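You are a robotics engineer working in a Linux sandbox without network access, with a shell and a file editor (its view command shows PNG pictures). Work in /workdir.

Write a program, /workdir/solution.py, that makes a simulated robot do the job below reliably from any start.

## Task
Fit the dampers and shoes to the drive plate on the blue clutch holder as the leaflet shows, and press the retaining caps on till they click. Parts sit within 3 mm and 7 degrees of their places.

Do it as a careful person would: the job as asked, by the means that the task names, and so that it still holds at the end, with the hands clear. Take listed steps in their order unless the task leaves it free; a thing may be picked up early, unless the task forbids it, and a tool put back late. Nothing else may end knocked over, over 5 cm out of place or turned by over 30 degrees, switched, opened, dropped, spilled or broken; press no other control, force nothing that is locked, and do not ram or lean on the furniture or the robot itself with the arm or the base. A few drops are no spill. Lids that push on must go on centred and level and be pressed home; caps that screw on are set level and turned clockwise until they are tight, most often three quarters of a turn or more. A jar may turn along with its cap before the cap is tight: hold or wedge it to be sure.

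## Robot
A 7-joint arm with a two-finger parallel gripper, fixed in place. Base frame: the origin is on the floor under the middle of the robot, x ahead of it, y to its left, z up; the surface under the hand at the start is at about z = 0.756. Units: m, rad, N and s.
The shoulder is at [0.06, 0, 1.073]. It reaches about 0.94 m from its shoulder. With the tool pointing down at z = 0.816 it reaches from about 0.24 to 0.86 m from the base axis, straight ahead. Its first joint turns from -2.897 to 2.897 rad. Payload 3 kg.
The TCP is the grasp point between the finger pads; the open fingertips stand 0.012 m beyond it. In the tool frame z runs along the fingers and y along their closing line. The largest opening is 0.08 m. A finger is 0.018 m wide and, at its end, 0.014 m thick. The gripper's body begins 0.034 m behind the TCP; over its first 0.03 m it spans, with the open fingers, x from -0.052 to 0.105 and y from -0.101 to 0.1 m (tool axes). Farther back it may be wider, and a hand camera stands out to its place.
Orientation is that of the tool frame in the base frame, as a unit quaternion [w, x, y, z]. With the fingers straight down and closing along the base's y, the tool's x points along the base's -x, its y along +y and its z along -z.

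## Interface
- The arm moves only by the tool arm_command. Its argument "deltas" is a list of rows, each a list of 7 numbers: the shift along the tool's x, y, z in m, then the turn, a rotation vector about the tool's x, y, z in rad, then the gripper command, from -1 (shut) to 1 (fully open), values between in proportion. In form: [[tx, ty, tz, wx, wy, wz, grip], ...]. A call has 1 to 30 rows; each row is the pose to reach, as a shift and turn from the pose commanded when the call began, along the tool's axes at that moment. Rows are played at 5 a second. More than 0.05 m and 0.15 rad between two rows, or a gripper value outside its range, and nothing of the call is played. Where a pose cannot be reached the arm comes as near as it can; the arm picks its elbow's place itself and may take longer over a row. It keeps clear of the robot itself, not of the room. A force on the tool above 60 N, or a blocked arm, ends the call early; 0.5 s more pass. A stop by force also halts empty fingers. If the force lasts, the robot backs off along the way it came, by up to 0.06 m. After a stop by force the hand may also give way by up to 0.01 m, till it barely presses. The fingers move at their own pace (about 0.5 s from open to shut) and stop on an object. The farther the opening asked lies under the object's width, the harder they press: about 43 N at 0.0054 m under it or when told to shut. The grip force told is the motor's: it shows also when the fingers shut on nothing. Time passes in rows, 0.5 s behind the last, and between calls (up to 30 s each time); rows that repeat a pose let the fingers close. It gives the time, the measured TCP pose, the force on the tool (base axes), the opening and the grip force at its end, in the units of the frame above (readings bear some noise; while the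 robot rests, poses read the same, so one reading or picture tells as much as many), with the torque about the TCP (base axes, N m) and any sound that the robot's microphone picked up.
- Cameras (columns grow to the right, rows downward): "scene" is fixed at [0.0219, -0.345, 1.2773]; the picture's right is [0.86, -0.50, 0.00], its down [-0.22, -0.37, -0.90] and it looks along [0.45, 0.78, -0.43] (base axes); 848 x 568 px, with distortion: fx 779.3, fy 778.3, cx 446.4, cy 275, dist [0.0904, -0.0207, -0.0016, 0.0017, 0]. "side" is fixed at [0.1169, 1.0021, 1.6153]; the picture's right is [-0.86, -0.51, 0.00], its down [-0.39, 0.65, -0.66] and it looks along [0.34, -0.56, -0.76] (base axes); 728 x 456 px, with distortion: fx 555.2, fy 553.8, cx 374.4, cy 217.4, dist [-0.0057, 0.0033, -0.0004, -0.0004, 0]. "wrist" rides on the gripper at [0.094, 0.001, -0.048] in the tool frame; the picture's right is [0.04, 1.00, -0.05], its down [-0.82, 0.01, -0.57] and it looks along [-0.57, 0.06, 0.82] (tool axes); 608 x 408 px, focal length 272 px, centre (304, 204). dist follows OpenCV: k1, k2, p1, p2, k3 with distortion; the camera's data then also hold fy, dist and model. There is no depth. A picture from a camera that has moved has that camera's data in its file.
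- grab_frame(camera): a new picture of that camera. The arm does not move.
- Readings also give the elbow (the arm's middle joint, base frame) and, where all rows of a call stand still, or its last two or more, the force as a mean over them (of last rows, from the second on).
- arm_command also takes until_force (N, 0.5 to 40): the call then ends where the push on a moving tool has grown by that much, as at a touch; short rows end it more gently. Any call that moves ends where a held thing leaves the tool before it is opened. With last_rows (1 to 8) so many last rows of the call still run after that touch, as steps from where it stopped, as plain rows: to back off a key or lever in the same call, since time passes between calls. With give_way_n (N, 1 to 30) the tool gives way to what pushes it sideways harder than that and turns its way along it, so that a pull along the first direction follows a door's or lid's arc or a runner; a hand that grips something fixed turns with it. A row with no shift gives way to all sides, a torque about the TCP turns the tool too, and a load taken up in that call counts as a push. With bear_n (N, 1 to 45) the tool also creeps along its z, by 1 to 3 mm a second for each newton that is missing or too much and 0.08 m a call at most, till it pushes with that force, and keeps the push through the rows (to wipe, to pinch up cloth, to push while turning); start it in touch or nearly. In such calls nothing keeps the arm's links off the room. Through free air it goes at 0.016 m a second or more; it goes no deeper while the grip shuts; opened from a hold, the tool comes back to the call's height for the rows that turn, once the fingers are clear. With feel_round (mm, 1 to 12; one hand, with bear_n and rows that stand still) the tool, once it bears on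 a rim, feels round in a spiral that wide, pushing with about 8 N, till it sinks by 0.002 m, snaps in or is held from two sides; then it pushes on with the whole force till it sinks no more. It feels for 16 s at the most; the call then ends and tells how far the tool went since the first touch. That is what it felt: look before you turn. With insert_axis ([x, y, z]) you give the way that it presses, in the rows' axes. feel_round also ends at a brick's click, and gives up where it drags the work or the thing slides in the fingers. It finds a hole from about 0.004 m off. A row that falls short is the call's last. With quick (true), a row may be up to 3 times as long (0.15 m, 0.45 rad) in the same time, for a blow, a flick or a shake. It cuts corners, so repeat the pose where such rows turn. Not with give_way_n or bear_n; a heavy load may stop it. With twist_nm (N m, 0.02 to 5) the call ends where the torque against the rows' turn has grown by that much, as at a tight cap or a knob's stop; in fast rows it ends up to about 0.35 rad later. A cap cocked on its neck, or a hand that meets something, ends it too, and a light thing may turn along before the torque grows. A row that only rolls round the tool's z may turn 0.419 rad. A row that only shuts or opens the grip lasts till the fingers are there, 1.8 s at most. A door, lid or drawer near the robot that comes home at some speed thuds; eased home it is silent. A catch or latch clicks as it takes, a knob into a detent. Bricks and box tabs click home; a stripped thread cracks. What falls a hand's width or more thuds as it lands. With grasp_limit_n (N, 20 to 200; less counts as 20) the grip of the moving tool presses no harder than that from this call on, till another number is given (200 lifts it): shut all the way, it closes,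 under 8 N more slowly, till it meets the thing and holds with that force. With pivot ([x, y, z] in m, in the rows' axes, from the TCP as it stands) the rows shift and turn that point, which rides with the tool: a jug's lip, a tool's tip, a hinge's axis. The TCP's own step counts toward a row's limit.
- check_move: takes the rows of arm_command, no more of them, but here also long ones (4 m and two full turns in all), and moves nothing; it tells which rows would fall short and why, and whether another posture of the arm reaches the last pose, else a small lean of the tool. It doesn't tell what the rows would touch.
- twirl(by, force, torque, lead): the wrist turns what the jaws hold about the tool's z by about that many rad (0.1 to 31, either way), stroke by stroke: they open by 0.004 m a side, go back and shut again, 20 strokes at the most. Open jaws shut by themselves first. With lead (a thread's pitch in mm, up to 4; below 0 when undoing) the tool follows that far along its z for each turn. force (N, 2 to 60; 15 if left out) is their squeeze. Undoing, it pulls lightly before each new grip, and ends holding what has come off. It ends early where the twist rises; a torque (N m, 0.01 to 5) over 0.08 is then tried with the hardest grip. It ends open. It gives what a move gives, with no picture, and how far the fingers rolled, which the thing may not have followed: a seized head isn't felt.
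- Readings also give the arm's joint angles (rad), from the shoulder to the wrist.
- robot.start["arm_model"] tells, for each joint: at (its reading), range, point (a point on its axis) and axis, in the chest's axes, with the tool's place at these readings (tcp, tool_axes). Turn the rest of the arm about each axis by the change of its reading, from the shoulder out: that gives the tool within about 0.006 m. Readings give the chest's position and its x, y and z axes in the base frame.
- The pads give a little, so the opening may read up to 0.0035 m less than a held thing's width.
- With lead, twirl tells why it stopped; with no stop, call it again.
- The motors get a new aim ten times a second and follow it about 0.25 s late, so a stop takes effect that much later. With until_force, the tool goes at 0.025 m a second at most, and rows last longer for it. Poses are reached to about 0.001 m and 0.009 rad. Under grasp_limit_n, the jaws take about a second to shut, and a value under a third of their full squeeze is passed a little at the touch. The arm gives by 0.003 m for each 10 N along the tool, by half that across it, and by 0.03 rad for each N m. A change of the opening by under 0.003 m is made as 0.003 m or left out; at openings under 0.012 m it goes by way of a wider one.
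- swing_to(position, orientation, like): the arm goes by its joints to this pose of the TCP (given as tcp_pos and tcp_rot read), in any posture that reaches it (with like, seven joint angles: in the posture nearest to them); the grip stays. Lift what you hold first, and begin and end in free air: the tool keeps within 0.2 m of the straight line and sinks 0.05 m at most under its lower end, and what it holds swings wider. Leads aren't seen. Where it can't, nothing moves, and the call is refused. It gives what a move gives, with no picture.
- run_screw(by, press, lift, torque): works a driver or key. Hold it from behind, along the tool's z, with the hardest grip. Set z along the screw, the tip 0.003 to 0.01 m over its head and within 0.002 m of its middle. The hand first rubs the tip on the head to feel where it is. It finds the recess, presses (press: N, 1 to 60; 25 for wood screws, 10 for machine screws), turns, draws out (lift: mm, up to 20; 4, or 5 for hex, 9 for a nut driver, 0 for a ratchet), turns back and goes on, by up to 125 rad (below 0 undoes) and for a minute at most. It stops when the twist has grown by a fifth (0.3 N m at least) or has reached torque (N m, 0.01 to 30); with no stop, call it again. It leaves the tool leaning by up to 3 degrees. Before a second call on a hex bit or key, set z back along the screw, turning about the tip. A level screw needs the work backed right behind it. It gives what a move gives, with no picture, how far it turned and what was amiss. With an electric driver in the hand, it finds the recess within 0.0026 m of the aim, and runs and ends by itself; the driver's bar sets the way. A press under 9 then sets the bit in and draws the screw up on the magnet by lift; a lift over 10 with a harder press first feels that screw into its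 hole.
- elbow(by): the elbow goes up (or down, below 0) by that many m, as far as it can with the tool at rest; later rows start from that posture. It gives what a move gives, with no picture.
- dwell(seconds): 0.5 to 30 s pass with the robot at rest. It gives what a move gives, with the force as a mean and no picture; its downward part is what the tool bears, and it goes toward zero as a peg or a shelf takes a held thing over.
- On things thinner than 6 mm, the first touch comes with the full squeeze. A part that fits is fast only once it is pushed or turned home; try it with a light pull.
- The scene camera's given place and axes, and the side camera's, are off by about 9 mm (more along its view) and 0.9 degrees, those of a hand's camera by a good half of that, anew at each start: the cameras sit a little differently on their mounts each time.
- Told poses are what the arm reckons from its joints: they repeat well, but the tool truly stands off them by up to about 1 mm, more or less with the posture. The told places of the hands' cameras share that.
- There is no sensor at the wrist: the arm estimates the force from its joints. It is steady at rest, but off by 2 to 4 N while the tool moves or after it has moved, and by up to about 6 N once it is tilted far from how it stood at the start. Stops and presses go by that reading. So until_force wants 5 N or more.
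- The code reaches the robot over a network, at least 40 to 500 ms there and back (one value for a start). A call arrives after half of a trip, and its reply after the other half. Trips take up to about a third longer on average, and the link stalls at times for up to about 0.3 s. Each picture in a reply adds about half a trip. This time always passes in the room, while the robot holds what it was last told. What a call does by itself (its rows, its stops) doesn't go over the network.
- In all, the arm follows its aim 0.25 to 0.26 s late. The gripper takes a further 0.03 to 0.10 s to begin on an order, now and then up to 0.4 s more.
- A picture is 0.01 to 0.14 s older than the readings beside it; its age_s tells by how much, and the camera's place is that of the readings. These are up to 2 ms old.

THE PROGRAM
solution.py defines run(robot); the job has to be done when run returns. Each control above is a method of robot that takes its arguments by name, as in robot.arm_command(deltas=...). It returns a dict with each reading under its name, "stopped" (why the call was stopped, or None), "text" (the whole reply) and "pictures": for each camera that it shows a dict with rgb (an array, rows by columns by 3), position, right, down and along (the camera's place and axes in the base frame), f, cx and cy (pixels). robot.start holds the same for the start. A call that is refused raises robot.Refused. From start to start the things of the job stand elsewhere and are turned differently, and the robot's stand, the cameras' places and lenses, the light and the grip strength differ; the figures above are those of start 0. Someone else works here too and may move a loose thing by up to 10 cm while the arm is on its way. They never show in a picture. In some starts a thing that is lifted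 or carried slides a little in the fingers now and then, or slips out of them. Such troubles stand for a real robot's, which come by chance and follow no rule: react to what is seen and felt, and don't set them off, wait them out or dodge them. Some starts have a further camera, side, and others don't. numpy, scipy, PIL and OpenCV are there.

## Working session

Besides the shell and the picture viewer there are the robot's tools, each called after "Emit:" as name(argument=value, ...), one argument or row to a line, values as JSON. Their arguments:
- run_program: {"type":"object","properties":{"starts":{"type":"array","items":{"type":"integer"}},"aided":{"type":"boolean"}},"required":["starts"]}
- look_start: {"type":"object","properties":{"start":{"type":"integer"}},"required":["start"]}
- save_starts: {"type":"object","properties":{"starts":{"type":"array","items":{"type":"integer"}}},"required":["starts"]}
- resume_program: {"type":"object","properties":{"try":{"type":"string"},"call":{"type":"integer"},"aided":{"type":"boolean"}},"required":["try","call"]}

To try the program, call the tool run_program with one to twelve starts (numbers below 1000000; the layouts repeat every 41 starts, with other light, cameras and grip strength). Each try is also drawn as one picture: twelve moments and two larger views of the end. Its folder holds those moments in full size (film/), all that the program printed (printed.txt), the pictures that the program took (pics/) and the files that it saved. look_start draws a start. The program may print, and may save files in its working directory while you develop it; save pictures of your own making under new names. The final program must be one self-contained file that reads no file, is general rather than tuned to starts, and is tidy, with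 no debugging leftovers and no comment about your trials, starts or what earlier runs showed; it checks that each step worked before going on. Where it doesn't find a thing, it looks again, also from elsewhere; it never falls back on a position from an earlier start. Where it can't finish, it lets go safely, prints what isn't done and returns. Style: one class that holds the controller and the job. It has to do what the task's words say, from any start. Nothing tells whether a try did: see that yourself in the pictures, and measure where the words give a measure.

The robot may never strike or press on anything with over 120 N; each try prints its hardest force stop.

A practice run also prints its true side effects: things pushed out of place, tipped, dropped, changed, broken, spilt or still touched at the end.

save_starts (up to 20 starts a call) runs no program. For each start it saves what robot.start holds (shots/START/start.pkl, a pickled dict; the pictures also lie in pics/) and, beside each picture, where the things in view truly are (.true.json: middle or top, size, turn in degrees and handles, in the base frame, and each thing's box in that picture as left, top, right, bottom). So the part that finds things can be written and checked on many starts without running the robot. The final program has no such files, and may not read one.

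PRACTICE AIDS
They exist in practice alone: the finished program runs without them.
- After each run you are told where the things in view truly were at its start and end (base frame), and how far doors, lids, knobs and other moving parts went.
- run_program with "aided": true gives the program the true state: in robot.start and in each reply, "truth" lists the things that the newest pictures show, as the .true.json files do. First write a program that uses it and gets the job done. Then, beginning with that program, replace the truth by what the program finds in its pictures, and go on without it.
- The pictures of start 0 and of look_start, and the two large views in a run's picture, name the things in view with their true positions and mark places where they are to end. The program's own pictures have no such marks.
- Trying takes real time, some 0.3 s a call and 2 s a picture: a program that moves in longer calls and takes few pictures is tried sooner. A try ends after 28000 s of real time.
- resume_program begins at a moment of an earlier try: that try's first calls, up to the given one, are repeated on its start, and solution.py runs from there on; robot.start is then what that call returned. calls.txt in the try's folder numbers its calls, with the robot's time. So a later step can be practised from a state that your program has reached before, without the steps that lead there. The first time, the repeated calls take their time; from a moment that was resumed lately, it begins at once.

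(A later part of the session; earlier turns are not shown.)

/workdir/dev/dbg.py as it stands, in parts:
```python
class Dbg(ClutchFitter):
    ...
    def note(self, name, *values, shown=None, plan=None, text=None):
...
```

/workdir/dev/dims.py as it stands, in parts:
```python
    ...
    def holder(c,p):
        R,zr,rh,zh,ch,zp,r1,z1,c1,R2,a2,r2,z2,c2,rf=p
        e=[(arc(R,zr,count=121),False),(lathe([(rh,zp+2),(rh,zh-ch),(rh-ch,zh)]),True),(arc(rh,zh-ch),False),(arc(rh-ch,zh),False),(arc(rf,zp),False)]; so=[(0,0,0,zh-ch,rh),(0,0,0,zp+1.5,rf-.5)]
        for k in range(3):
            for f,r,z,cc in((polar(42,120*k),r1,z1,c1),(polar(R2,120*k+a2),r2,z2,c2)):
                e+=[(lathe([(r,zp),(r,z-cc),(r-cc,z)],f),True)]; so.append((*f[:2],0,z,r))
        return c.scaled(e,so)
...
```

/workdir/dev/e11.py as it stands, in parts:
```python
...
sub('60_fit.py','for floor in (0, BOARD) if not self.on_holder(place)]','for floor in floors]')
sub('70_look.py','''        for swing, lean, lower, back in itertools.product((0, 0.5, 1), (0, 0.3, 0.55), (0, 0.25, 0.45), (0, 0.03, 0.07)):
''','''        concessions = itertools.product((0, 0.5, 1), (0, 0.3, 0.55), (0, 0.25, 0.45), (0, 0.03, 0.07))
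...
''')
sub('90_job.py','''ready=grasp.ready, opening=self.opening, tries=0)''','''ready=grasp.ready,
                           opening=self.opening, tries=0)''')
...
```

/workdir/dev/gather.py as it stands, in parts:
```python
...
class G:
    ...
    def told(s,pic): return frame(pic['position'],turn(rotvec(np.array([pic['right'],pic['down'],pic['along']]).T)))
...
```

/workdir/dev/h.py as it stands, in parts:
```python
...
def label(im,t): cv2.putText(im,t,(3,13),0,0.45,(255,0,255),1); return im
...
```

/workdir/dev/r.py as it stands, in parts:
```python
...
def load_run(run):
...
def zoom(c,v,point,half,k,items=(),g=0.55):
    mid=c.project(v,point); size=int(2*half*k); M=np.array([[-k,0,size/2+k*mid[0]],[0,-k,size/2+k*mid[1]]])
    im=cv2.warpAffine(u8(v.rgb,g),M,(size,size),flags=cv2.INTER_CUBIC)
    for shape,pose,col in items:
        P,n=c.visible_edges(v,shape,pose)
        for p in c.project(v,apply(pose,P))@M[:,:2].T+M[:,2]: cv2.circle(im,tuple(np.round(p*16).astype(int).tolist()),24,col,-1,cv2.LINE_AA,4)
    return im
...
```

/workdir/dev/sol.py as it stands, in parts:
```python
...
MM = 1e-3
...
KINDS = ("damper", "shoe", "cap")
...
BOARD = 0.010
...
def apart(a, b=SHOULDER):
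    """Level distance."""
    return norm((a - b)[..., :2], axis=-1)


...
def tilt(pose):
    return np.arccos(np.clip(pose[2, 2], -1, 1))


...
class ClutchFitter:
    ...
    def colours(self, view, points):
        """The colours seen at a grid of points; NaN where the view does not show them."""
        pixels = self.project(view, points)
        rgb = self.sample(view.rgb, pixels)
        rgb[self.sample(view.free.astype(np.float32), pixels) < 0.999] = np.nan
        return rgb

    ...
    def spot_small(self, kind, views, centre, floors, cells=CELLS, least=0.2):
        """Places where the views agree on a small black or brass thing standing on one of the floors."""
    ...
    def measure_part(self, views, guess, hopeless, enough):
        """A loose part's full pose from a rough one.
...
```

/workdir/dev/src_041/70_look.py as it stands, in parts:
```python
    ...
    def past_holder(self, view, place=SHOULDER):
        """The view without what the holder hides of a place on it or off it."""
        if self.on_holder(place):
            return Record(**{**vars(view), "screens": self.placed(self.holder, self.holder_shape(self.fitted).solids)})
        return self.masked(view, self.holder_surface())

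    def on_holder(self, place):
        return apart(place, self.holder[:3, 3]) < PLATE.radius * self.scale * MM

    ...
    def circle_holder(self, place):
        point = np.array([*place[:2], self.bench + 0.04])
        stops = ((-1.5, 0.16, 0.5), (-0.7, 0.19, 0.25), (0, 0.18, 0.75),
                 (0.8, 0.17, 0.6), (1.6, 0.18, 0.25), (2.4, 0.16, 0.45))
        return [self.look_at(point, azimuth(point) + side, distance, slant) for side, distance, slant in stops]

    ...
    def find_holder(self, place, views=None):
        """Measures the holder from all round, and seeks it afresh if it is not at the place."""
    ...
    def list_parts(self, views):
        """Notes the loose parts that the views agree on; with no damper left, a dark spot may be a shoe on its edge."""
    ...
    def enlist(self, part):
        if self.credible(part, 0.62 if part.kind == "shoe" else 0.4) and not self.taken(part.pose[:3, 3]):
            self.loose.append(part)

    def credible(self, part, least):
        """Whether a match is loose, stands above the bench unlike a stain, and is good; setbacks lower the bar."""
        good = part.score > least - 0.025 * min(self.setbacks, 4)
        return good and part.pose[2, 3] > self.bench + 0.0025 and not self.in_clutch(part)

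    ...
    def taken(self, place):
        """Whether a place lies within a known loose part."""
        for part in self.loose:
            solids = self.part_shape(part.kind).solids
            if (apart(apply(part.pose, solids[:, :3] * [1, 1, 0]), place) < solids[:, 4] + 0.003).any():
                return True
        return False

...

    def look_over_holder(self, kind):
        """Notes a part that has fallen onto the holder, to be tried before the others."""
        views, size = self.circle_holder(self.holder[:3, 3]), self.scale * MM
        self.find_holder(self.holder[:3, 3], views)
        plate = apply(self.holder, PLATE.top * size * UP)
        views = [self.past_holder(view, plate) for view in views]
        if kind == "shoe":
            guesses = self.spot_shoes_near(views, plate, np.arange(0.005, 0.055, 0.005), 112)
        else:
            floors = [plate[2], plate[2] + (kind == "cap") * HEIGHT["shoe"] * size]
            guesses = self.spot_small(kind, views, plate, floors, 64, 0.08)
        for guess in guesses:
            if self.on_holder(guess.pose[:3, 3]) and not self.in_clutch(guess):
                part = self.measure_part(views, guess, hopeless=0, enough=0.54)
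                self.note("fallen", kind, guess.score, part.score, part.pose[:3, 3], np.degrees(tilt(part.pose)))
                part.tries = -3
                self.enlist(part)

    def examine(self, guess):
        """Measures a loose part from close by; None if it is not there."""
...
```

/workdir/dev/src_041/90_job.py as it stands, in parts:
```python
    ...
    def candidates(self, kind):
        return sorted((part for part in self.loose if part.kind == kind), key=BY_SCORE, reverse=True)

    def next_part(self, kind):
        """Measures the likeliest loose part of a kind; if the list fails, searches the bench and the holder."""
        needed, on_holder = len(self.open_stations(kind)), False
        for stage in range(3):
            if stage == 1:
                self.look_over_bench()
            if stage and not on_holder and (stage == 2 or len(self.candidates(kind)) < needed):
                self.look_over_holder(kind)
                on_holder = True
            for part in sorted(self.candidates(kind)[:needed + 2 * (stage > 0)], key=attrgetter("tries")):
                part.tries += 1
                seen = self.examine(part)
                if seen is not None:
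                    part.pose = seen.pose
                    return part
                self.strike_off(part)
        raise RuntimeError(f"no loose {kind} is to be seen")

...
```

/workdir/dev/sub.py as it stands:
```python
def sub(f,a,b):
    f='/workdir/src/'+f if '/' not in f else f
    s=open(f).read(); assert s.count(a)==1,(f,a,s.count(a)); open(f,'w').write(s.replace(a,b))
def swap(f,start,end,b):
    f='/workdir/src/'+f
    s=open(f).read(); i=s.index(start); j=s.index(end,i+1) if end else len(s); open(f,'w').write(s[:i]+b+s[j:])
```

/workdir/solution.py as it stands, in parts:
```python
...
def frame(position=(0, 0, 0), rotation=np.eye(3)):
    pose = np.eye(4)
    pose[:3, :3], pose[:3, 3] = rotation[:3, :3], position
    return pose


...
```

```bash
cd /workdir; diff -r src dev/src_041; cmp solution.py dev/final_041.py; cat src/20_motion.py src/80_plan.py; ls runs | tail -70 | tr '\n' ' '; nproc
```

```text
diff -r src/50_spot.py dev/src_041/50_spot.py
65,67c65
<             core = self.consensus(layers, 0.2, min(3, len(views) - 1))
<             seen = np.isfinite(core)
<             core = blur(np.nan_to_num(core), 1.0) / np.where(seen, blur(seen.astype(np.float32), 1.0), np.nan)
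---
>             core = blur(self.consensus(layers, 0.2, min(3, len(views) - 1)), 1.0)

    # ------------------------------------------------------------------ moving
    # Rows count from the pose last commanded, so that pose is kept as self.aim.

    def read(self, reply):
        w, x, y, z = reply["tcp_rot"]
        self.pose = frame(reply["tcp_pos"], Rotation.from_quat([x, y, z, w]).as_matrix())
        self.force, self.opening = np.array(reply["contact_force"]), reply["opening"]
        self.reply = reply
        self.clicked |= any(line.startswith("heard") and "snap" in line for line in reply["text"].splitlines())

    def rows(self, poses):
        rows, turned = [], np.zeros(3)
        for step in inv(self.aim) @ poses:
            short = rotvec(step)
            turned = short if norm(short - turned) < np.pi else short * (1 - 2 * np.pi / norm(short))
            rows.append(np.r_[step[:3, 3], turned, self.width / 0.04 - 1].tolist())
        return rows

    def play(self, poses, **options):
        """One call through the poses; False if it ended short of the last."""
        self.read(self.robot.arm_command(deltas=self.rows(poses), **options))
        if self.held is not None and "left the tool" in self.reply["text"]:
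            self.aim, self.held, self.loose = self.pose, None, []
            raise RuntimeError("the part slipped out of the fingers")
        if "out of reach" in self.reply["text"]:
            arrived = self.distance(self.pose, poses[-1]) < 0.003
            self.aim = poses[-1] if arrived else self.pose
            return arrived
        if self.reply["stopped"]:
            way = [pose for a, b in zip([self.aim, *poses], poses) for pose in [a, *self.line(a, b, 0.0005)]]
            self.aim = min(way, key=lambda pose: self.distance(pose, self.pose))
            return False
        self.aim = poses[-1]
        return True

    @staticmethod
    def distance(a, b):
        return norm(a[:3, 3] - b[:3, 3]) + 0.1 * norm(a[:3, :3] - b[:3, :3])

    @staticmethod
    def line(start, goal, step=0.035):
        shift, rotation = goal[:3, 3] - start[:3, 3], rotvec(goal @ inv(start))
        count = int(max(norm(shift), 0.3 * norm(rotation)) / step) + 1
        return [frame(start[:3, 3] + shift * share, turn(rotation * share) @ start[:3, :3])
                for share in np.arange(1, count + 1) / count]

    def follow(self, poses, rest=2):
        """Moves through free air and comes to rest."""
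        poses = poses + poses[-1:] * rest
        for first in range(0, len(poses), 24):
            if not self.play(poses[first:first + 24]):
                raise RuntimeError(f"the arm fell short ({self.reply['stopped'] or 'out of reach'})")
        if norm(rotvec(self.pose @ inv(self.aim))) > 0.03:
            self.aim = frame(self.aim[:3, 3], self.pose)
        if rest and norm(self.pose[:3, 3] - self.aim[:3, 3]) > 0.002:
            self.aim = frame(self.pose[:3, 3], self.aim)

    def move(self, goal, step=0.035, rest=2):
        self.follow(self.line(self.aim, goal, step), rest)

    def lower(self, by, force, step=0.003):
        """Shifts the tool gently; False if something holds it up twice at the same place."""
        goal = self.pose[:3, 3] + by
        for _ in range(5):
            before = self.pose[:3, 3]
            way = self.line(self.aim, shifted(self.aim, goal - before), max(step, norm(goal - before) / 29))
            if self.play(way, until_force=force):
                return True
            self.note("felt", (self.pose[:3, 3] - goal) / MM, self.force)
            if norm(self.pose[:3, 3] - before) < 0.001 or norm(self.force) > 2 * force:
                break
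        return False

    def grip(self, width, force=200):
        self.width = float(np.clip(width, 0, 0.08))
        self.play([self.aim] * 3, grasp_limit_n=force)

    # ------------------------------------------------------------------ room and reach
    # Obstacles are points (x, y, z, the room to leave round them).

    @staticmethod
    def with_room(points, room):
        return np.c_[points, np.full(len(points), room)]

    @staticmethod
    def surface(shape):
        return np.vstack([arc(radius, z, np.array([x, y, 0]), count=13)[:-1]
                          for x, y, bottom, top, radius in shape.solids for z in (bottom, top)])

    def holder_surface(self):
        rings = [lathe([(PLATE.radius + 2, z) for z in (8, 22, PLATE.top - 2)])]
        rings += [arc(HUB.radius, z, count=13) for z in np.arange(PLATE.top + 6, HUB.top, 6)]
        rings += [arc(pin.radius, z, polar(pin.circle, pin.angle + 120 * station), count=9)
                  for pin in (PIVOT, PEG) for station in range(3) for z in np.arange(PLATE.top + 6, pin.top, 6)]
        rims = self.surface(self.holder_shape(self.fitted))
        return apply(self.holder, np.vstack([np.vstack(rings) * self.scale * MM, rims]))

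    def obstacles(self, room=0.0, without=None):
        groups = [self.scenery, *self.blocks]
        groups += [self.with_room(apply(part.pose, self.surface(self.part_shape(part.kind))), 0.002)
                   for part in self.loose if part is not without]
        if self.holder is not None:
            groups.append(self.with_room(self.holder_surface(), 0.0022))
        return np.vstack(groups) + [0, 0, 0, room]

    @staticmethod
    def wrist(pose):
        """About where the wrist is when the elbow is up."""
        behind = pose[:3, 3] - 0.207 * pose[:3, 2]
        forearm = heading(azimuth(behind)) - 0.3 * UP
        across = forearm - pose[:3, 2] * (forearm @ pose[:3, 2])
        return behind - 0.088 * across / norm(across)

    def within_reach(self, pose):
        turned = self.posture(pose)[3]
        return norm(self.wrist(pose) - SHOULDER) < WRIST_REACH and WRIST_TURN[0] < turned < WRIST_TURN[1]

    def hand_boxes(self, pose, width):
        """The hand, with the way its fingers close, as boxes (least corner, greatest corner) in the tool frame."""
        half, (x, y, z) = width / 2 / MM, self.mount[:3, 3] / MM
        wrist = apply(inv(pose), self.wrist(pose)) / MM
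        return np.array([[(-9, -half - 14.5, -6), (9, half + 14.5, 12)],
                         [(-10, -half - 22, -14), (10, half + 22, -6)],
                         [(-11, -half - 28, -34), (11, half + 28, -14)],
                         [(-24, -102, -47), (24, 102, -34)],
                         [(-52, -104, -130), (36, 104, -47)],
                         [(30, y - 25, -115), (x + 15, y + 25, z + 1)],
                         [(-55, -55, -290), (55, 55, -130)],
                         [wrist - 55, wrist + 55]]) * MM

    def crowding(self, pose, width, obstacles):
        """0 with twice the room asked for, 1 with just that room, 4 and more in touch."""
        boxes = self.hand_boxes(pose, width)
        local = apply(inv(pose), obstacles[:, :3])
        near = ((local > boxes[:, 0].min(0) - 0.04) & (local < boxes[:, 1].max(0) + 2 * obstacles[:, 3:])).all(1)
        local = local[near, None]
        gaps = np.maximum(boxes[:, 0] - local, local - boxes[:, 1]).max(2) / obstacles[near, 3:]
        above = (boxes * pose[2, :3]).min(1).sum(1) + pose[2, 3] - self.bench
        above[0] *= 2
        gaps = np.minimum(gaps.min(0, initial=2), above / 0.0015)
        return ((2 - gaps) ** 2 - 4 * gaps.clip(max=0)).sum()

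    def choose(self, options, obstacles, limit=12):
        """The option with the least cost and crowding that the arm can get to."""
        rated = []
        for option in sorted(options, key=lambda option: option.cost):
            if len(rated) >= 12 and option.cost > rated[11][0]:
                break
            if self.within_reach(option.pose):
                rated.append((option.cost + self.crowding(option.pose, option.width, obstacles), option))
                rated.sort(key=lambda entry: entry[0])
        for total, option in rated[:25]:
            if total - option.cost < limit and self.can_travel(option.pose):
                option.total = total
                return option
        raise LookupError("there is no room or reach for the hand")

    @staticmethod
    def posture(pose):
        """Bearing, distance and height from the shoulder, and the hand's angles from that bearing."""
        place, (yaw, pitch, roll), middle = pose[:3, 3], hand_angles(pose), np.mean(WRIST_TURN)
        turned = wrap(yaw - azimuth(place) - middle) + middle
        return np.array([azimuth(place), apart(place), place[2], turned, pitch, roll])

    def routes(self, goal):
        """Ways round the shoulder to a pose: direct first, then ever higher and drawn in."""
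        start, end = self.posture(self.aim), self.posture(goal)
        for height, inward in ((0, 0), (0.115, 0), (0.115, 0.06), (0.16, 0.12), (0.3, 0.12)):
            vias = [np.r_[key[0], max(key[1] - inward, min(key[1], 0.36)), max(key[2], self.bench + height), key[3:]]
                    for key in (start, end)]
            way = [self.aim]
            for a, b in zip([start, *vias], [*vias, end]):
                length, angle = norm((b - a)[:3] * [a[1], 1, 1]), abs(b - a)[[0, 3, 4, 5]].sum()
                count = int(np.ceil(max(length / 0.03, angle / 0.11)))
                for bearing, distance, z, yaw, pitch, roll in np.linspace(a, b, count + 1)[1:]:
                    place = [*(SHOULDER + distance * heading(bearing))[:2], z]
                    pose = frame(place, hand(bearing + yaw, pitch, roll))
                    excess = max(0, norm(self.wrist(pose) - SHOULDER) - WRIST_REACH)
                    way += self.line(way[-1], shifted(pose, -excess * heading(bearing)), 0.04)
            yield way[1:] + self.line(way[-1], goal)

    def route(self, goal):
        obstacles, rated = self.obstacles(room=0.003), []
        if self.held is not None:
            obstacles = np.vstack([obstacles, obstacles + [0, 0, 0.012, 0]])
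        for way in self.routes(goal):
            crowding = [self.crowding(pose, self.width, obstacles) for pose in [self.aim, *way]]
            excess = max(crowding) - max(crowding[0], crowding[-1])
            places = np.array([pose[:3, 3] for pose in way])
            midway = np.minimum(apart(places, self.aim[:3, 3]), apart(places, goal[:3, 3])) > 0.04
            if (places[midway, 2] > self.bench + 0.11).all():
                if excess < 0.2:
                    return way
                rated.append((excess, way))
        return min(rated, key=lambda entry: entry[0])[1]

    def can_travel(self, goal):
        way = self.route(goal)
        text = self.robot.check_move(deltas=self.rows(way[::-(len(way) // 28 + 1)][::-1]))["text"]
        self.note("check", text=text)
        return "fall short" not in text

    def travel(self, goal):
        self.follow(self.route(goal))

    # ------------------------------------------------------------------ grasps
    # A grasp is ready if the part can be fitted as it is then held. gap is the room between the
    # open fingers and the part, and spare is how far short of its depth the hand may stop.

    def small_grasps(self, part):
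        """Grasps across a damper or cap; one that is not upright is taken so that pitching the hand stands it up."""
        axis, centre = part.pose[:3, 2], part.pose[:3, 3]
        height = centre[2] - apply(part.pose, self.part_shape(part.kind).edges[0][0])[:, 2].min()
        level, unavoidable = abs(axis[2]) > 0.95, max(tilt(part.pose) - 1.55, 0) * (part.kind == "cap")
        skews = np.radians(np.arange(0, 180, 7.5) if level else [0, 14, -14, 28, -28, 76, 90, 104])
        pitches = np.radians([0, -15, -23, -29, 15, 30, 42, 50])
        for skew, end, pitch, roll in itertools.product(skews, (0, np.pi), pitches, (0, 0.11, -0.11, 0.18, -0.18)):
            if level and pitch and roll:
                continue
            yaw = np.arctan2(axis[1], axis[0]) + end + skew
            rotation = turn(roll * heading(yaw)) @ hand(yaw, pitch)
            left = abs(self.righting_pitch(part.kind, rotation.T @ axis)[1])
            cost = 8 * np.clip(left - unavoidable - 0.15, 0, 0.7) + 5 * abs(skew) * (not level)
            cost = min(cost, 7) + 10 * abs(roll)
            cost += 0.15 * abs(wrap(yaw - azimuth(centre))) + 0.3 * abs(pitch)
            for (x, z, risk), gap in itertools.product(self.holds(height - 0.018 * abs(roll), pitch), (0.009, 0.005)):
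                ready = level and left < 0.1 and x == pitch == roll == 0
                yield Record(pose=frame(centre - rotation @ [x, 0, z], rotation), ready=ready, away=UP, gap=gap,
                             spare=0.003, width=2 * RADIUS[part.kind] * self.scale * MM + gap,
                             cost=cost + risk + 3 * (not ready) + 0.3 * (gap < 0.009))

    @staticmethod
    def holds(height, pitch):
        """Where on the pads (x, z, at what risk) a point at a height can be held with the fingertips off the ground."""
        if not pitch:
            return [(x, FINGERTIP + 0.0025 - height, abs(x) > 0.006) for x in (0, -0.0055, 0.0055, -0.008, 0.008)]
        rise, sine = height - 0.0015, abs(np.sin(pitch))
        x = max(0.009 - rise / 2 / sine, 0)
        return [(-np.sign(pitch) * x, FINGERTIP - (rise - (0.009 - x) * sine) / np.cos(pitch), 0)]

    @staticmethod
    def righting_pitch(kind, axis):
        """The hand's pitch that best stands up an axis held in it, and the lean that is left."""
        needed = wrap(np.arctan2(axis[0], -axis[2]) - 0.18, np.pi if kind == "damper" else 2 * np.pi) + 0.18
        if kind == "shoe" and 2 < needed < 2.72:
            return 1.48, needed - 1.48
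        pitch = np.clip(wrap(needed, np.pi) if kind == "shoe" else needed, -0.5, 0.87)
        return pitch, needed - pitch

    def shoe_grasps(self, part):
        """Grasps across a shoe's arc, as deep as may be.

        An overturned shoe is taken so that pitching the hand balances it on one end, leaning toward its underside.
        """
        size, face = self.scale * MM, np.sign(part.pose[2, 2])
        inner, outer = np.sqrt((SHOE.inner * size) ** 2 - 0.009 ** 2), SHOE.lining * size
        seats = [self.holder @ self.seat("shoe", station) for station in self.open_stations("shoe")]
        angles, pitches = (42, 34, 50, 26, 60, 70, 14, 82), np.radians([0, 10, -10, 20, -20, 30, -27, -32, 40, 48])
        for angle, back, pitch, roll in itertools.product(angles, (0, 1), pitches, (0, 0.12, -0.12, 0.25, -0.25)):
            if face < 0 and pitch < -0.3 and (angle != 34 + 16 * back or pitch > -0.4 or roll):
                continue
            rotation = turn(polar(np.pi * (face < 0), angle)) @ hand(np.radians(angle + 90 + 180 * back), pitch, roll)
            cost = ((angle - 42) / 30) ** 2 + 8 * abs(roll)
            cost += 0.7 * back + 1.5 * abs(pitch) if face > 0 else min(15 * (pitch + 0.56), 4 + abs(pitch))
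            deepest = HEIGHT["shoe"] * size - 0.003 - 0.009 * abs(np.sin(pitch)) - 0.03 * abs(roll)
            for depth, gap in itertools.product({0.0065, max(0.0065, deepest)}, (0.012, 0.006)):
                tips = polar((inner + outer) / 2, angle) - polar(*SHOE.middle) * size
                tips += face * (HEIGHT["shoe"] / 2 * size - depth) * UP
                hold = frame(tips - FINGERTIP * rotation[:, 2], rotation)
                ready = face > 0 and -0.2 < pitch < 0.4 and abs(roll) < 0.2 and 20 < angle < 75
                ready = ready and any(self.within_reach(seat @ hold) for seat in seats)
                yield Record(pose=part.pose @ hold, ready=ready, away=face * part.pose[:3, 2], gap=gap,
                             spare=depth - 0.004, width=outer - inner + gap,
                             cost=cost + 2 * (not ready) + 150 * (0.012 - depth) + (gap < 0.012))

    def face_grasps(self, part):
        """Grasps from above by the faces of a shoe that stands on its edge."""
        across = np.arctan2(part.pose[1, 2], part.pose[0, 2]) + np.pi / 2
        for yaw, aside, gap in itertools.product((across, across + np.pi), (0, 0.012, -0.012), (0.016, 0.006)):
            place = part.pose[:3, 3] + FINGERTIP * UP + aside * heading(across)
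            yield Record(pose=frame(place, hand(yaw)), ready=False, away=UP, gap=gap, spare=0.003,
                         width=HEIGHT["shoe"] * self.scale * MM + gap, cost=50 * abs(aside) + (gap < 0.016))
031_start157 031_start160 032_start206 032_start207 032_start208 032_start209 032_start210 032_start214 032_start216 032_start224 032_start225 032_start227 032_start234 032_start237 033_start208 034_start208 035_start208 036_start208 037_start208 038_start139 038_start208 038_start224 038_start301 038_start302 038_start303 038_start304 038_start305 038_start306 038_start307 038_start308 038_start309 039_start310 039_start311 039_start312 039_start313 039_start314 039_start315 039_start316 039_start317 039_start318 039_start319 039_start320 039_start321 040_start322 040_start323 040_start324 040_start325 040_start326 040_start327 040_start328 040_start329 040_start330 040_start331 040_start332 040_start333 041_start334 041_start335 041_start336 041_start337 041_start338 041_start339 041_start340 041_start341 041_start400123 041_start52871 041_start7013 041_start918274 042_start350 042_start391 042_start52871 2
```

```bash
cd /workdir/dev; cat > p2.py <<'E'
from sub import *
sub('70_look.py','''    def look_over_holder(self, kind):
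        """Notes a part that has fallen onto the holder, to be tried before the others."""
        views, size = self.circle_holder(self.holder[:3, 3]), self.scale * MM
        self.find_holder(self.holder[:3, 3], views)
''','''    def list_beside_holder(self, kind, views):
        """Notes a damper or cap so close to the holder that it is hidden from afar."""
        views = [self.past_holder(view) for view in views]
        for guess in self.spot_small(kind, views, self.holder[:3, 3], self.bench + np.array([0, BOARD]), 110):
            if not self.on_holder(guess.pose[:3, 3]) and not self.taken(guess.pose[:3, 3]):
                part = self.measure_part(views, guess, hopeless=0.25, enough=0.54)
                self.note("beside", kind, guess.score, part.score, part.pose[:3, 3], np.degrees(tilt(part.pose)))
                self.enlist(part)

    def look_over_holder(self, kind):
        """Notes a part beside the holder, or one that has fallen onto it, to be tried before the others."""
        views, size = self.circle_holder(self.holder[:3, 3]), self.scale * MM
        self.find_holder(self.holder[:3, 3], views)
        if kind != "shoe":
            self.list_beside_holder(kind, views)
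''')
E
python p2.py; cat > q25.py <<'E'
from r import *
import re,os
np.set_printoptions(precision=3,suppress=True,linewidth=200)
runs=[r for r in sorted(os.listdir('/workdir/runs')) if r[:3] in ('038','039','040','042')][int(sys.argv[1])::2]
for run in runs:
    at=load_run(run); k=next(i for i,s in enumerate(at.S) if s['holder'] is not None)
    c=at(k)[0]; c.setbacks=0; c.blocks=[]; old=list(c.loose)
    V=[at(i)[1] for i in range(k-16,k)]
    for v in V: v.pose=v.told@c.fix
    if min(v.tool[2,3] for v in V[:10])<1.0: print(run,'skip'); continue
    c.list_parts(V[:10]); new=list(c.loose)
    same=lambda p,L:any(q.kind==p.kind and apart(q.pose[:3,3],p.pose[:3,3])<.008 for q in L)
    f=lambda L:[(p.kind,round(float(p.score),2),p.pose[:2,3]) for p in L]
    log=[]; c.note=lambda n,*a,**k: log.append((a[0],round(float(a[2]),2),a[3][:2])) if a[2]>.3 else None
    for kind in ('damper','cap'): c.list_beside_holder(kind,V[10:])
    print(run,[sum(p.kind==k for p in new) for k in KINDS],'lost',f([p for p in old if not same(p,new)]),'new',f([p for p in new if not same(p,old)]),'beside',log,flush=True)
E
(OMP_NUM_THREADS=1 python q25.py 0 > q25_0.txt 2>&1 &) ; sleep 3; OMP_NUM_THREADS=1 timeout 560 python q25.py 1 > q25_1.txt 2>&1; cat q25_0.txt q25_1.txt
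```

```text
038_start139 [4, 3, 3] lost [] new [] beside [('damper', 0.53, array([0.286, 0.594])), ('damper', 0.38, array([0.417, 0.426]))]
038_start224 [3, 3, 3] lost [] new [] beside [('damper', 0.38, array([0.467, 0.546]))]
038_start302 [3, 3, 3] lost [] new [] beside []
038_start304 [4, 3, 3] lost [] new [] beside []
038_start306 [3, 3, 3] lost [('cap', 0.52, array([0.492, 0.306]))] new [('damper', 0.61, array([0.493, 0.307]))] beside [('damper', 0.32, array([0.305, 0.55 ]))]
038_start308 [4, 3, 3] lost [] new [('damper', 0.54, array([0.48 , 0.434]))] beside [('damper', 0.52, array([0.394, 0.38 ]))]
039_start310 [3, 3, 3] lost [] new [] beside [('damper', 0.48, array([0.518, 0.405]))]
039_start312 [3, 3, 3] lost [] new [] beside [('damper', 0.36, array([0.466, 0.484]))]
039_start314 [3, 3, 3] lost [] new [] beside []
039_start316 [3, 3, 3] lost [] new [] beside [('damper', 0.55, array([0.499, 0.118]))]
039_start318 [3, 3, 3] lost [] new [] beside []
039_start320 [3, 3, 3] lost [] new [] beside [('damper', 0.5, array([0.288, 0.603]))]
040_start322 [4, 3, 3] lost [] new [] beside [('cap', 0.78, array([0.411, 0.455]))]
040_start324 [4, 3, 3] lost [] new [('damper', 0.43, array([0.162, 0.641]))] beside []
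040_start326 [3, 3, 3] lost [] new [] beside []
040_start328 [3, 3, 3] lost [] new [] beside []
040_start330 [3, 3, 3] lost [] new [] beside []
040_start332 [3, 3, 3] lost [] new [] beside []
042_start350 [3, 3, 3] lost [] new [] beside []
042_start52871 [3, 3, 3] lost [] new [('cap', 0.58, array([0.467, 0.532]))] beside []
038_start208 [3, 3, 3] lost [] new [] beside [('damper', 0.33, array([0.454, 0.576]))]
038_start301 [3, 3, 3] lost [] new [] beside []
038_start303 [3, 3, 3] lost [] new [] beside [('damper', 0.54, array([0.287, 0.594]))]
038_start305 [3, 3, 3] lost [] new [] beside [('damper', 0.48, array([0.317, 0.602])), ('damper', 0.4, array([0.243, 0.617])), ('damper', 0.52, array([0.299, 0.537]))]
038_start307 [4, 3, 3] lost [] new [('damper', 0.46, array([0.393, 0.467]))] beside [('damper', 0.49, array([0.261, 0.6  ]))]
038_start309 [3, 3, 3] lost [] new [('cap', 0.68, array([0.467, 0.532]))] beside []
039_start311 [3, 3, 3] lost [] new [] beside []
039_start313 [3, 3, 3] lost [] new [] beside []
039_start315 [3, 3, 3] lost [] new [] beside []
039_start317 [3, 3, 3] lost [] new [] beside []
039_start319 [3, 3, 3] lost [] new [] beside [('damper', 0.51, array([0.539, 0.577])), ('damper', 0.91, array([0.594, 0.365]))]
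039_start321 [3, 3, 3] lost [] new [] beside [('damper', 0.37, array([0.506, 0.358]))]
040_start323 [3, 3, 3] lost [] new [] beside []
040_start325 [3, 3, 3] lost [] new [] beside [('damper', 0.45, array([0.491, 0.496])), ('damper', 0.87, array([0.553, 0.294]))]
040_start327 [3, 3, 3] lost [] new [] beside []
040_start329 [3, 3, 3] lost [] new [] beside []
040_start331 [3, 3, 3] lost [] new [] beside [('damper', 0.37, array([0.456, 0.576]))]
040_start333 [3, 3, 3] lost [] new [] beside [('damper', 0.9, array([0.364, 0.528]))]
042_start391 [3, 3, 3] lost [] new [('cap', 0.73, array([0.47 , 0.531]))] beside []
```

```bash
cd /workdir/dev; cat > q26.py <<'E'
from r import *
np.set_printoptions(precision=3,suppress=True,linewidth=200)
C=[('038_start139',.286,.594),('038_start308',.48,.434),('038_start308',.394,.38),('039_start310',.518,.405),('039_start316',.499,.118),('040_start324',.162,.641),('038_start307',.393,.467),('039_start319',.539,.577),('038_start305',.299,.537),('040_start322',.411,.455),('039_start319',.594,.365),('040_start333',.364,.528)]
T=[]
for run,x,y in C:
    at=load_run(run); k=next(i for i,s in enumerate(at.S) if s['holder'] is not None)
    c=at(k)[0]; V=[at(i)[1] for i in range(k-16,k)]
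    for v in V: v.pose=v.told@c.fix
    P=np.array([x,y,c.bench+.006])
    ok=[v for v in V[::-1] if np.isfinite(c.colours(c.past_holder(v),P[None,None])).all()]
    v=(ok or V)[0]; im=zoom(c,v,P,40,2.8,g=0.9); cv2.circle(im,(112,112),3,(0,0,255))
    T.append(label(im,'%s r%.0f'%(run[9:],apart(P,c.holder[:3,3])/MM)))
cv2.imwrite('m.png',np.vstack([np.hstack(T[i:i+4]) for i in range(0,12,4)]))
E
python q26.py
```

```text
(no output)
```

View /workdir/dev/m.png

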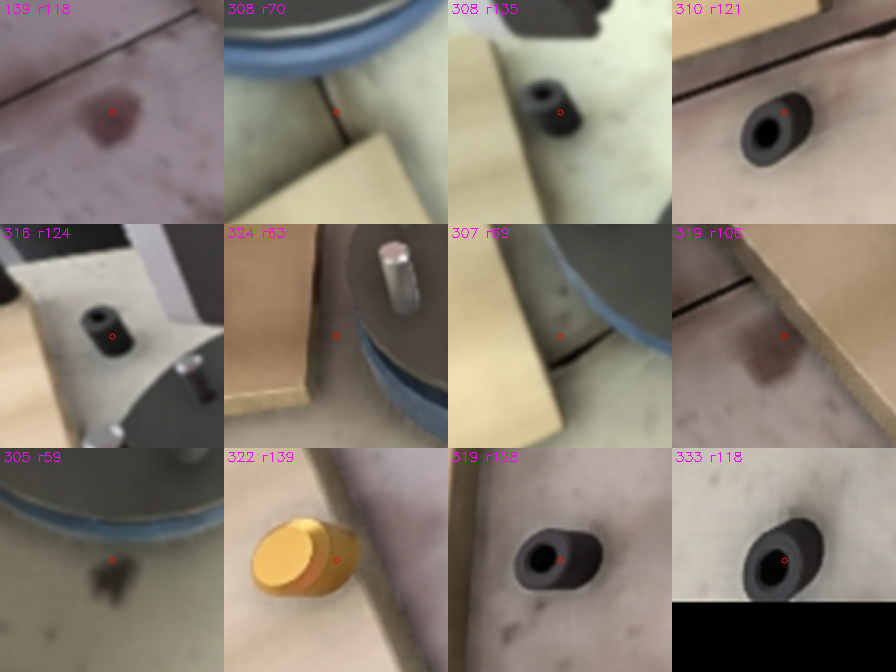

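```bash
cd /workdir/dev; cat > p3.py <<'E'
from sub import *
swap('70_look.py','    def list_beside_holder(','    def look_over_holder(','''    def list_beside_holder(self, kind, views):
        """Notes a damper or cap so close to the holder that it is hidden from afar."""
        centre, views = self.holder[:3, 3], [self.past_holder(view) for view in views]
        for guess in self.spot_small(kind, views, centre, self.bench + np.array([0, BOARD]), 120):
            place = guess.pose[:3, 3]
            if apart(place, centre) < 0.1 and not self.on_holder(place) and not self.taken(place):
                part = self.measure_part(views, guess, hopeless=0.25, enough=0.66)
                self.note("beside", kind, guess.score, part.score, part.pose[:3, 3], np.degrees(tilt(part.pose)))
                if self.credible(part, 0.62):
                    self.enlist(part)

''')
sub('90_job.py','''            for part in sorted(self.candidates(kind)[:needed + 2 * (stage > 0)], key=attrgetter("tries")):
                part.tries += 1
                seen = self.examine(part)
''','''            spares = 2 if stage or self.setbacks > 2 else 0
            for part in sorted(self.candidates(kind)[:needed + spares], key=attrgetter("tries")):
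                part.tries += 1
                seen = self.examine(part) if part.tries <= 6 else None
''')
E
python p3.py; cat > q27.py <<'E'
from r import *
np.set_printoptions(precision=3,suppress=True,linewidth=200)
at=load_run('042_start52871')
c=at(88)[0]; c.setbacks=0; c.blocks=[]; c.loose=[]
c.note=lambda n,*a,**k: print(n,*[np.round(x,3) if not isinstance(x,str) else x for x in a])
c.list_beside_holder('cap',[at(i)[1] for i in range(88,94)]); print(len(c.loose))
for run,x,y in [('038_start308',.48,.434),('040_start324',.162,.641),('038_start307',.393,.467),('038_start305',.299,.537),('038_start139',.286,.594)]:
    at=load_run(run); k=next(i for i,s in enumerate(at.S) if s['holder'] is not None)
    c=at(k)[0]; c.setbacks=0; V=[at(i)[1] for i in range(k-6,k)]
    for v in V: v.pose=v.told@c.fix
    V=[c.past_holder(v) for v in V]
    p=c.measure_part(V,Record(kind='damper',pose=frame([x,y,c.bench+.006])),.25,.66); print(run,round(float(p.score),2),(p.pose[2,3]-c.bench)/MM)
E
python q27.py; cd ..; python dev/final.py; awk 'length>120' solution.py; grep -c "note(" solution.py; diff solution.py dev/final_041.py; cp solution.py dev/final_043.py; cp -r src dev/src_043
```

```text
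beside cap 0.495 0.762 [0.467 0.531 0.757] 180.0
1
038_start308 0.17 -1.6368491231681936
040_start324 0.15 6.707614440385146
038_start307 0.44 -2.6281706725856946
038_start305 0.55 -4.146328194522209
038_start139 0.53 2.121953287212097
1574 lines
0
468,470c468
<             core = self.consensus(layers, 0.2, min(3, len(views) - 1))
<             seen = np.isfinite(core)
<             core = blur(np.nan_to_num(core), 1.0) / np.where(seen, blur(seen.astype(np.float32), 1.0), np.nan)
---
>             core = blur(self.consensus(layers, 0.2, min(3, len(views) - 1)), 1.0)
906,915d903
<     def list_beside_holder(self, kind, views):
<         """Notes a damper or cap so close to the holder that it is hidden from afar."""
<         centre, views = self.holder[:3, 3], [self.past_holder(view) for view in views]
<         for guess in self.spot_small(kind, views, centre, self.bench + np.array([0, BOARD]), 120):
<             place = guess.pose[:3, 3]
<             if apart(place, centre) < 0.1 and not self.on_holder(place) and not self.taken(place):
<                 part = self.measure_part(views, guess, hopeless=0.25, enough=0.66)
<                 if self.credible(part, 0.62):
<                     self.enlist(part)
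< 
917c905
<         """Notes a part beside the holder, or one that has fallen onto it, to be tried before the others."""
---
>         """Notes a part that has fallen onto the holder, to be tried before the others."""
920,921d907
<         if kind != "shoe":
<             self.list_beside_holder(kind, views)
1179,1180c1165
<             spares = 2 if stage or self.setbacks > 2 else 0
<             for part in sorted(self.candidates(kind)[:needed + spares], key=attrgetter("tries")):
---
>             for part in sorted(self.candidates(kind)[:needed + 2 * (stage > 0)], key=attrgetter("tries")):
1182c1167
<                 seen = self.examine(part) if part.tries <= 6 else None
---
>                 seen = self.examine(part)
```

Emit:
run_program(
  starts=[52871,432,473,514],
)

```text
start 52871: the program ran to its end; ended at 1044 s after 549 calls; force stops 0; side effects: none; picture: runs/043_start52871/film.png
truly, at the start (base frame, m): clutch holder middle [0.415, 0.578, 0.784], turned -14.0 degrees; rubber damper middle [0.528, 0.551, 0.768], turned 156.0 degrees; clutch shoe middle [0.185, 0.693, 0.768], turned -175.0 degrees; rubber damper middle [0.434, 0.436, 0.758], turned -83.0 degrees; clutch shoe middle [0.293, 0.686, 0.765], turned -104.0 degrees; rubber damper middle [0.53, 0.429, 0.768], turned 10.0 degrees; clutch shoe middle [0.247, 0.819, 0.768], turned 22.0 degrees; retaining cap middle [0.484, 0.466, 0.767], turned -102.0 degrees; retaining cap middle [0.468, 0.531, 0.757], turned -146.0 degrees; retaining cap middle [0.566, 0.535, 0.767], turned -178.0 degrees; damper board middle [0.545, 0.509, 0.756], turned -22.0 degrees; shoe board middle [0.205, 0.714, 0.756], turned -44.0 degrees; broken clip middle [0.563, 0.658, 0.753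], turned 9.0 degrees
truly, at the end (base frame, m): clutch holder middle [0.417, 0.581, 0.784], turned -14.0 degrees; rubber damper middle [0.415, 0.54, 0.797], turned 159.0 degrees; clutch shoe middle [0.4, 0.611, 0.798], turned 75.0 degrees; rubber damper middle [0.382, 0.602, 0.797], turned -18.0 degrees; clutch shoe middle [0.451, 0.58, 0.798], turned -44.0 degrees; rubber damper middle [0.452, 0.6, 0.797], turned -31.0 degrees; clutch shoe middle [0.398, 0.552, 0.798], turned -164.0 degrees; retaining cap middle [0.427, 0.623, 0.812], turned -89.0 degrees; retaining cap middle [0.448, 0.55, 0.812], turned 95.0 degrees; retaining cap middle [0.375, 0.568, 0.812], turned -168.0 degrees; damper board middle [0.545, 0.509, 0.756], turned -22.0 degrees
Setback: something is in the way to the cap.
Setback: something is in the way to the cap.
All dampers, shoes and caps are fitted.

start 432: the program ran to its end; ended at 936 s after 545 calls; force stops 0; side effects: none; picture: runs/043_start432/film.png
truly, at the start (base frame, m): clutch holder middle [0.415, 0.579, 0.784], turned -14.0 degrees; rubber damper middle [0.528, 0.551, 0.768], turned 156.0 degrees; clutch shoe middle [0.185, 0.693, 0.768], turned -175.0 degrees; rubber damper middle [0.434, 0.436, 0.758], turned -83.0 degrees; clutch shoe middle [0.295, 0.682, 0.764], turned -96.0 degrees; rubber damper middle [0.53, 0.429, 0.768], turned 10.0 degrees; clutch shoe middle [0.247, 0.819, 0.768], turned 22.0 degrees; retaining cap middle [0.484, 0.466, 0.767], turned -102.0 degrees; retaining cap middle [0.482, 0.525, 0.759], turned -116.0 degrees; retaining cap middle [0.566, 0.535, 0.767], turned -178.0 degrees; damper board middle [0.545, 0.509, 0.756], turned -22.0 degrees
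truly, at the end (base frame, m): clutch holder middle [0.415, 0.579, 0.784], turned -14.0 degrees; rubber damper middle [0.413, 0.538, 0.797], turned 165.0 degrees; clutch shoe middle [0.397, 0.55, 0.798], turned -163.0 degrees; rubber damper middle [0.45, 0.598, 0.797], turned -128.0 degrees; clutch shoe middle [0.399, 0.609, 0.798], turned 77.0 degrees; rubber damper middle [0.38, 0.6, 0.797], turned 75.0 degrees; clutch shoe middle [0.448, 0.578, 0.798], turned -43.0 degrees; retaining cap middle [0.372, 0.566, 0.812], turned -92.0 degrees; retaining cap middle [0.446, 0.548, 0.812], turned 18.0 degrees; retaining cap middle [0.425, 0.621, 0.812], turned -164.0 degrees; damper board middle [0.545, 0.509, 0.756], turned -22.0 degrees
Setback: there is no room or reach for the hand.
All dampers, shoes and caps are fitted.

start 473: the program ran to its end; ended at 930 s after 534 calls; force stops 0; side effects: none; picture: runs/043_start473/film.png
truly, at the start (base frame, m): clutch holder middle [0.415, 0.578, 0.784], turned -14.0 degrees; rubber damper middle [0.528, 0.551, 0.768], turned 156.0 degrees; clutch shoe middle [0.185, 0.693, 0.768], turned -175.0 degrees; rubber damper middle [0.434, 0.436, 0.758], turned -83.0 degrees; clutch shoe middle [0.29, 0.688, 0.765], turned -102.0 degrees; rubber damper middle [0.53, 0.429, 0.768], turned 10.0 degrees; clutch shoe middle [0.247, 0.819, 0.768], turned 22.0 degrees; retaining cap middle [0.484, 0.466, 0.767], turned -102.0 degrees; retaining cap middle [0.482, 0.525, 0.759], turned -117.0 degrees; retaining cap middle [0.566, 0.535, 0.767], turned -178.0 degrees; shoe board middle [0.205, 0.714, 0.756], turned -44.0 degrees
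truly, at the end (base frame, m): clutch holder middle [0.416, 0.583, 0.784], turned -12.0 degrees; rubber damper middle [0.416, 0.542, 0.797], turned 162.0 degrees; clutch shoe middle [0.399, 0.612, 0.798], turned 78.0 degrees; rubber damper middle [0.451, 0.603, 0.797], turned -121.0 degrees; clutch shoe middle [0.45, 0.583, 0.798], turned -42.0 degrees; rubber damper middle [0.381, 0.603, 0.797], turned 73.0 degrees; clutch shoe middle [0.399, 0.553, 0.798], turned -163.0 degrees; retaining cap middle [0.425, 0.626, 0.812], turned -88.0 degrees; retaining cap middle [0.449, 0.553, 0.812], turned 47.0 degrees; retaining cap middle [0.374, 0.569, 0.812], turned -164.0 degrees; damper board middle [0.545, 0.509, 0.756], turned -22.0 degrees
Setback: there is no room or reach for the hand.
All dampers, shoes and caps are fitted.

start 514: the program ran to its end; ended at 712 s after 466 calls; force stops 0; side effects: none; picture: runs/043_start514/film.png
truly, at the start (base frame, m): clutch holder middle [0.415, 0.578, 0.784], turned -14.0 degrees; rubber damper middle [0.528, 0.551, 0.768], turned 156.0 degrees; clutch shoe middle [0.185, 0.693, 0.768], turned -175.0 degrees; rubber damper middle [0.434, 0.436, 0.758], turned -83.0 degrees; clutch shoe middle [0.293, 0.686, 0.765], turned -104.0 degrees; rubber damper middle [0.53, 0.429, 0.768], turned 10.0 degrees; clutch shoe middle [0.247, 0.819, 0.768], turned 22.0 degrees; retaining cap middle [0.484, 0.466, 0.767], turned -102.0 degrees; retaining cap middle [0.47, 0.531, 0.757], turned -155.0 degrees; retaining cap middle [0.566, 0.535, 0.767], turned -178.0 degrees; shoe board middle [0.205, 0.714, 0.756], turned -44.0 degrees
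truly, at the end (base frame, m): clutch holder middle [0.415, 0.579, 0.784], turned -15.0 degrees; rubber damper middle [0.381, 0.601, 0.797], turned -148.0 degrees; clutch shoe middle [0.4, 0.609, 0.798], turned 76.0 degrees; rubber damper middle [0.451, 0.598, 0.797], turned -134.0 degrees; clutch shoe middle [0.396, 0.55, 0.798], turned -166.0 degrees; rubber damper middle [0.413, 0.538, 0.797], turned 31.0 degrees; clutch shoe middle [0.449, 0.578, 0.798], turned -45.0 degrees; retaining cap middle [0.426, 0.622, 0.812], turned -91.0 degrees; retaining cap middle [0.373, 0.568, 0.812], turned 92.0 degrees; retaining cap middle [0.446, 0.548, 0.812], turned -162.0 degrees; damper board middle [0.545, 0.509, 0.756], turned -22.0 degrees
Setback: the part slipped out of the fingers.
All dampers, shoes and caps are fitted.
```

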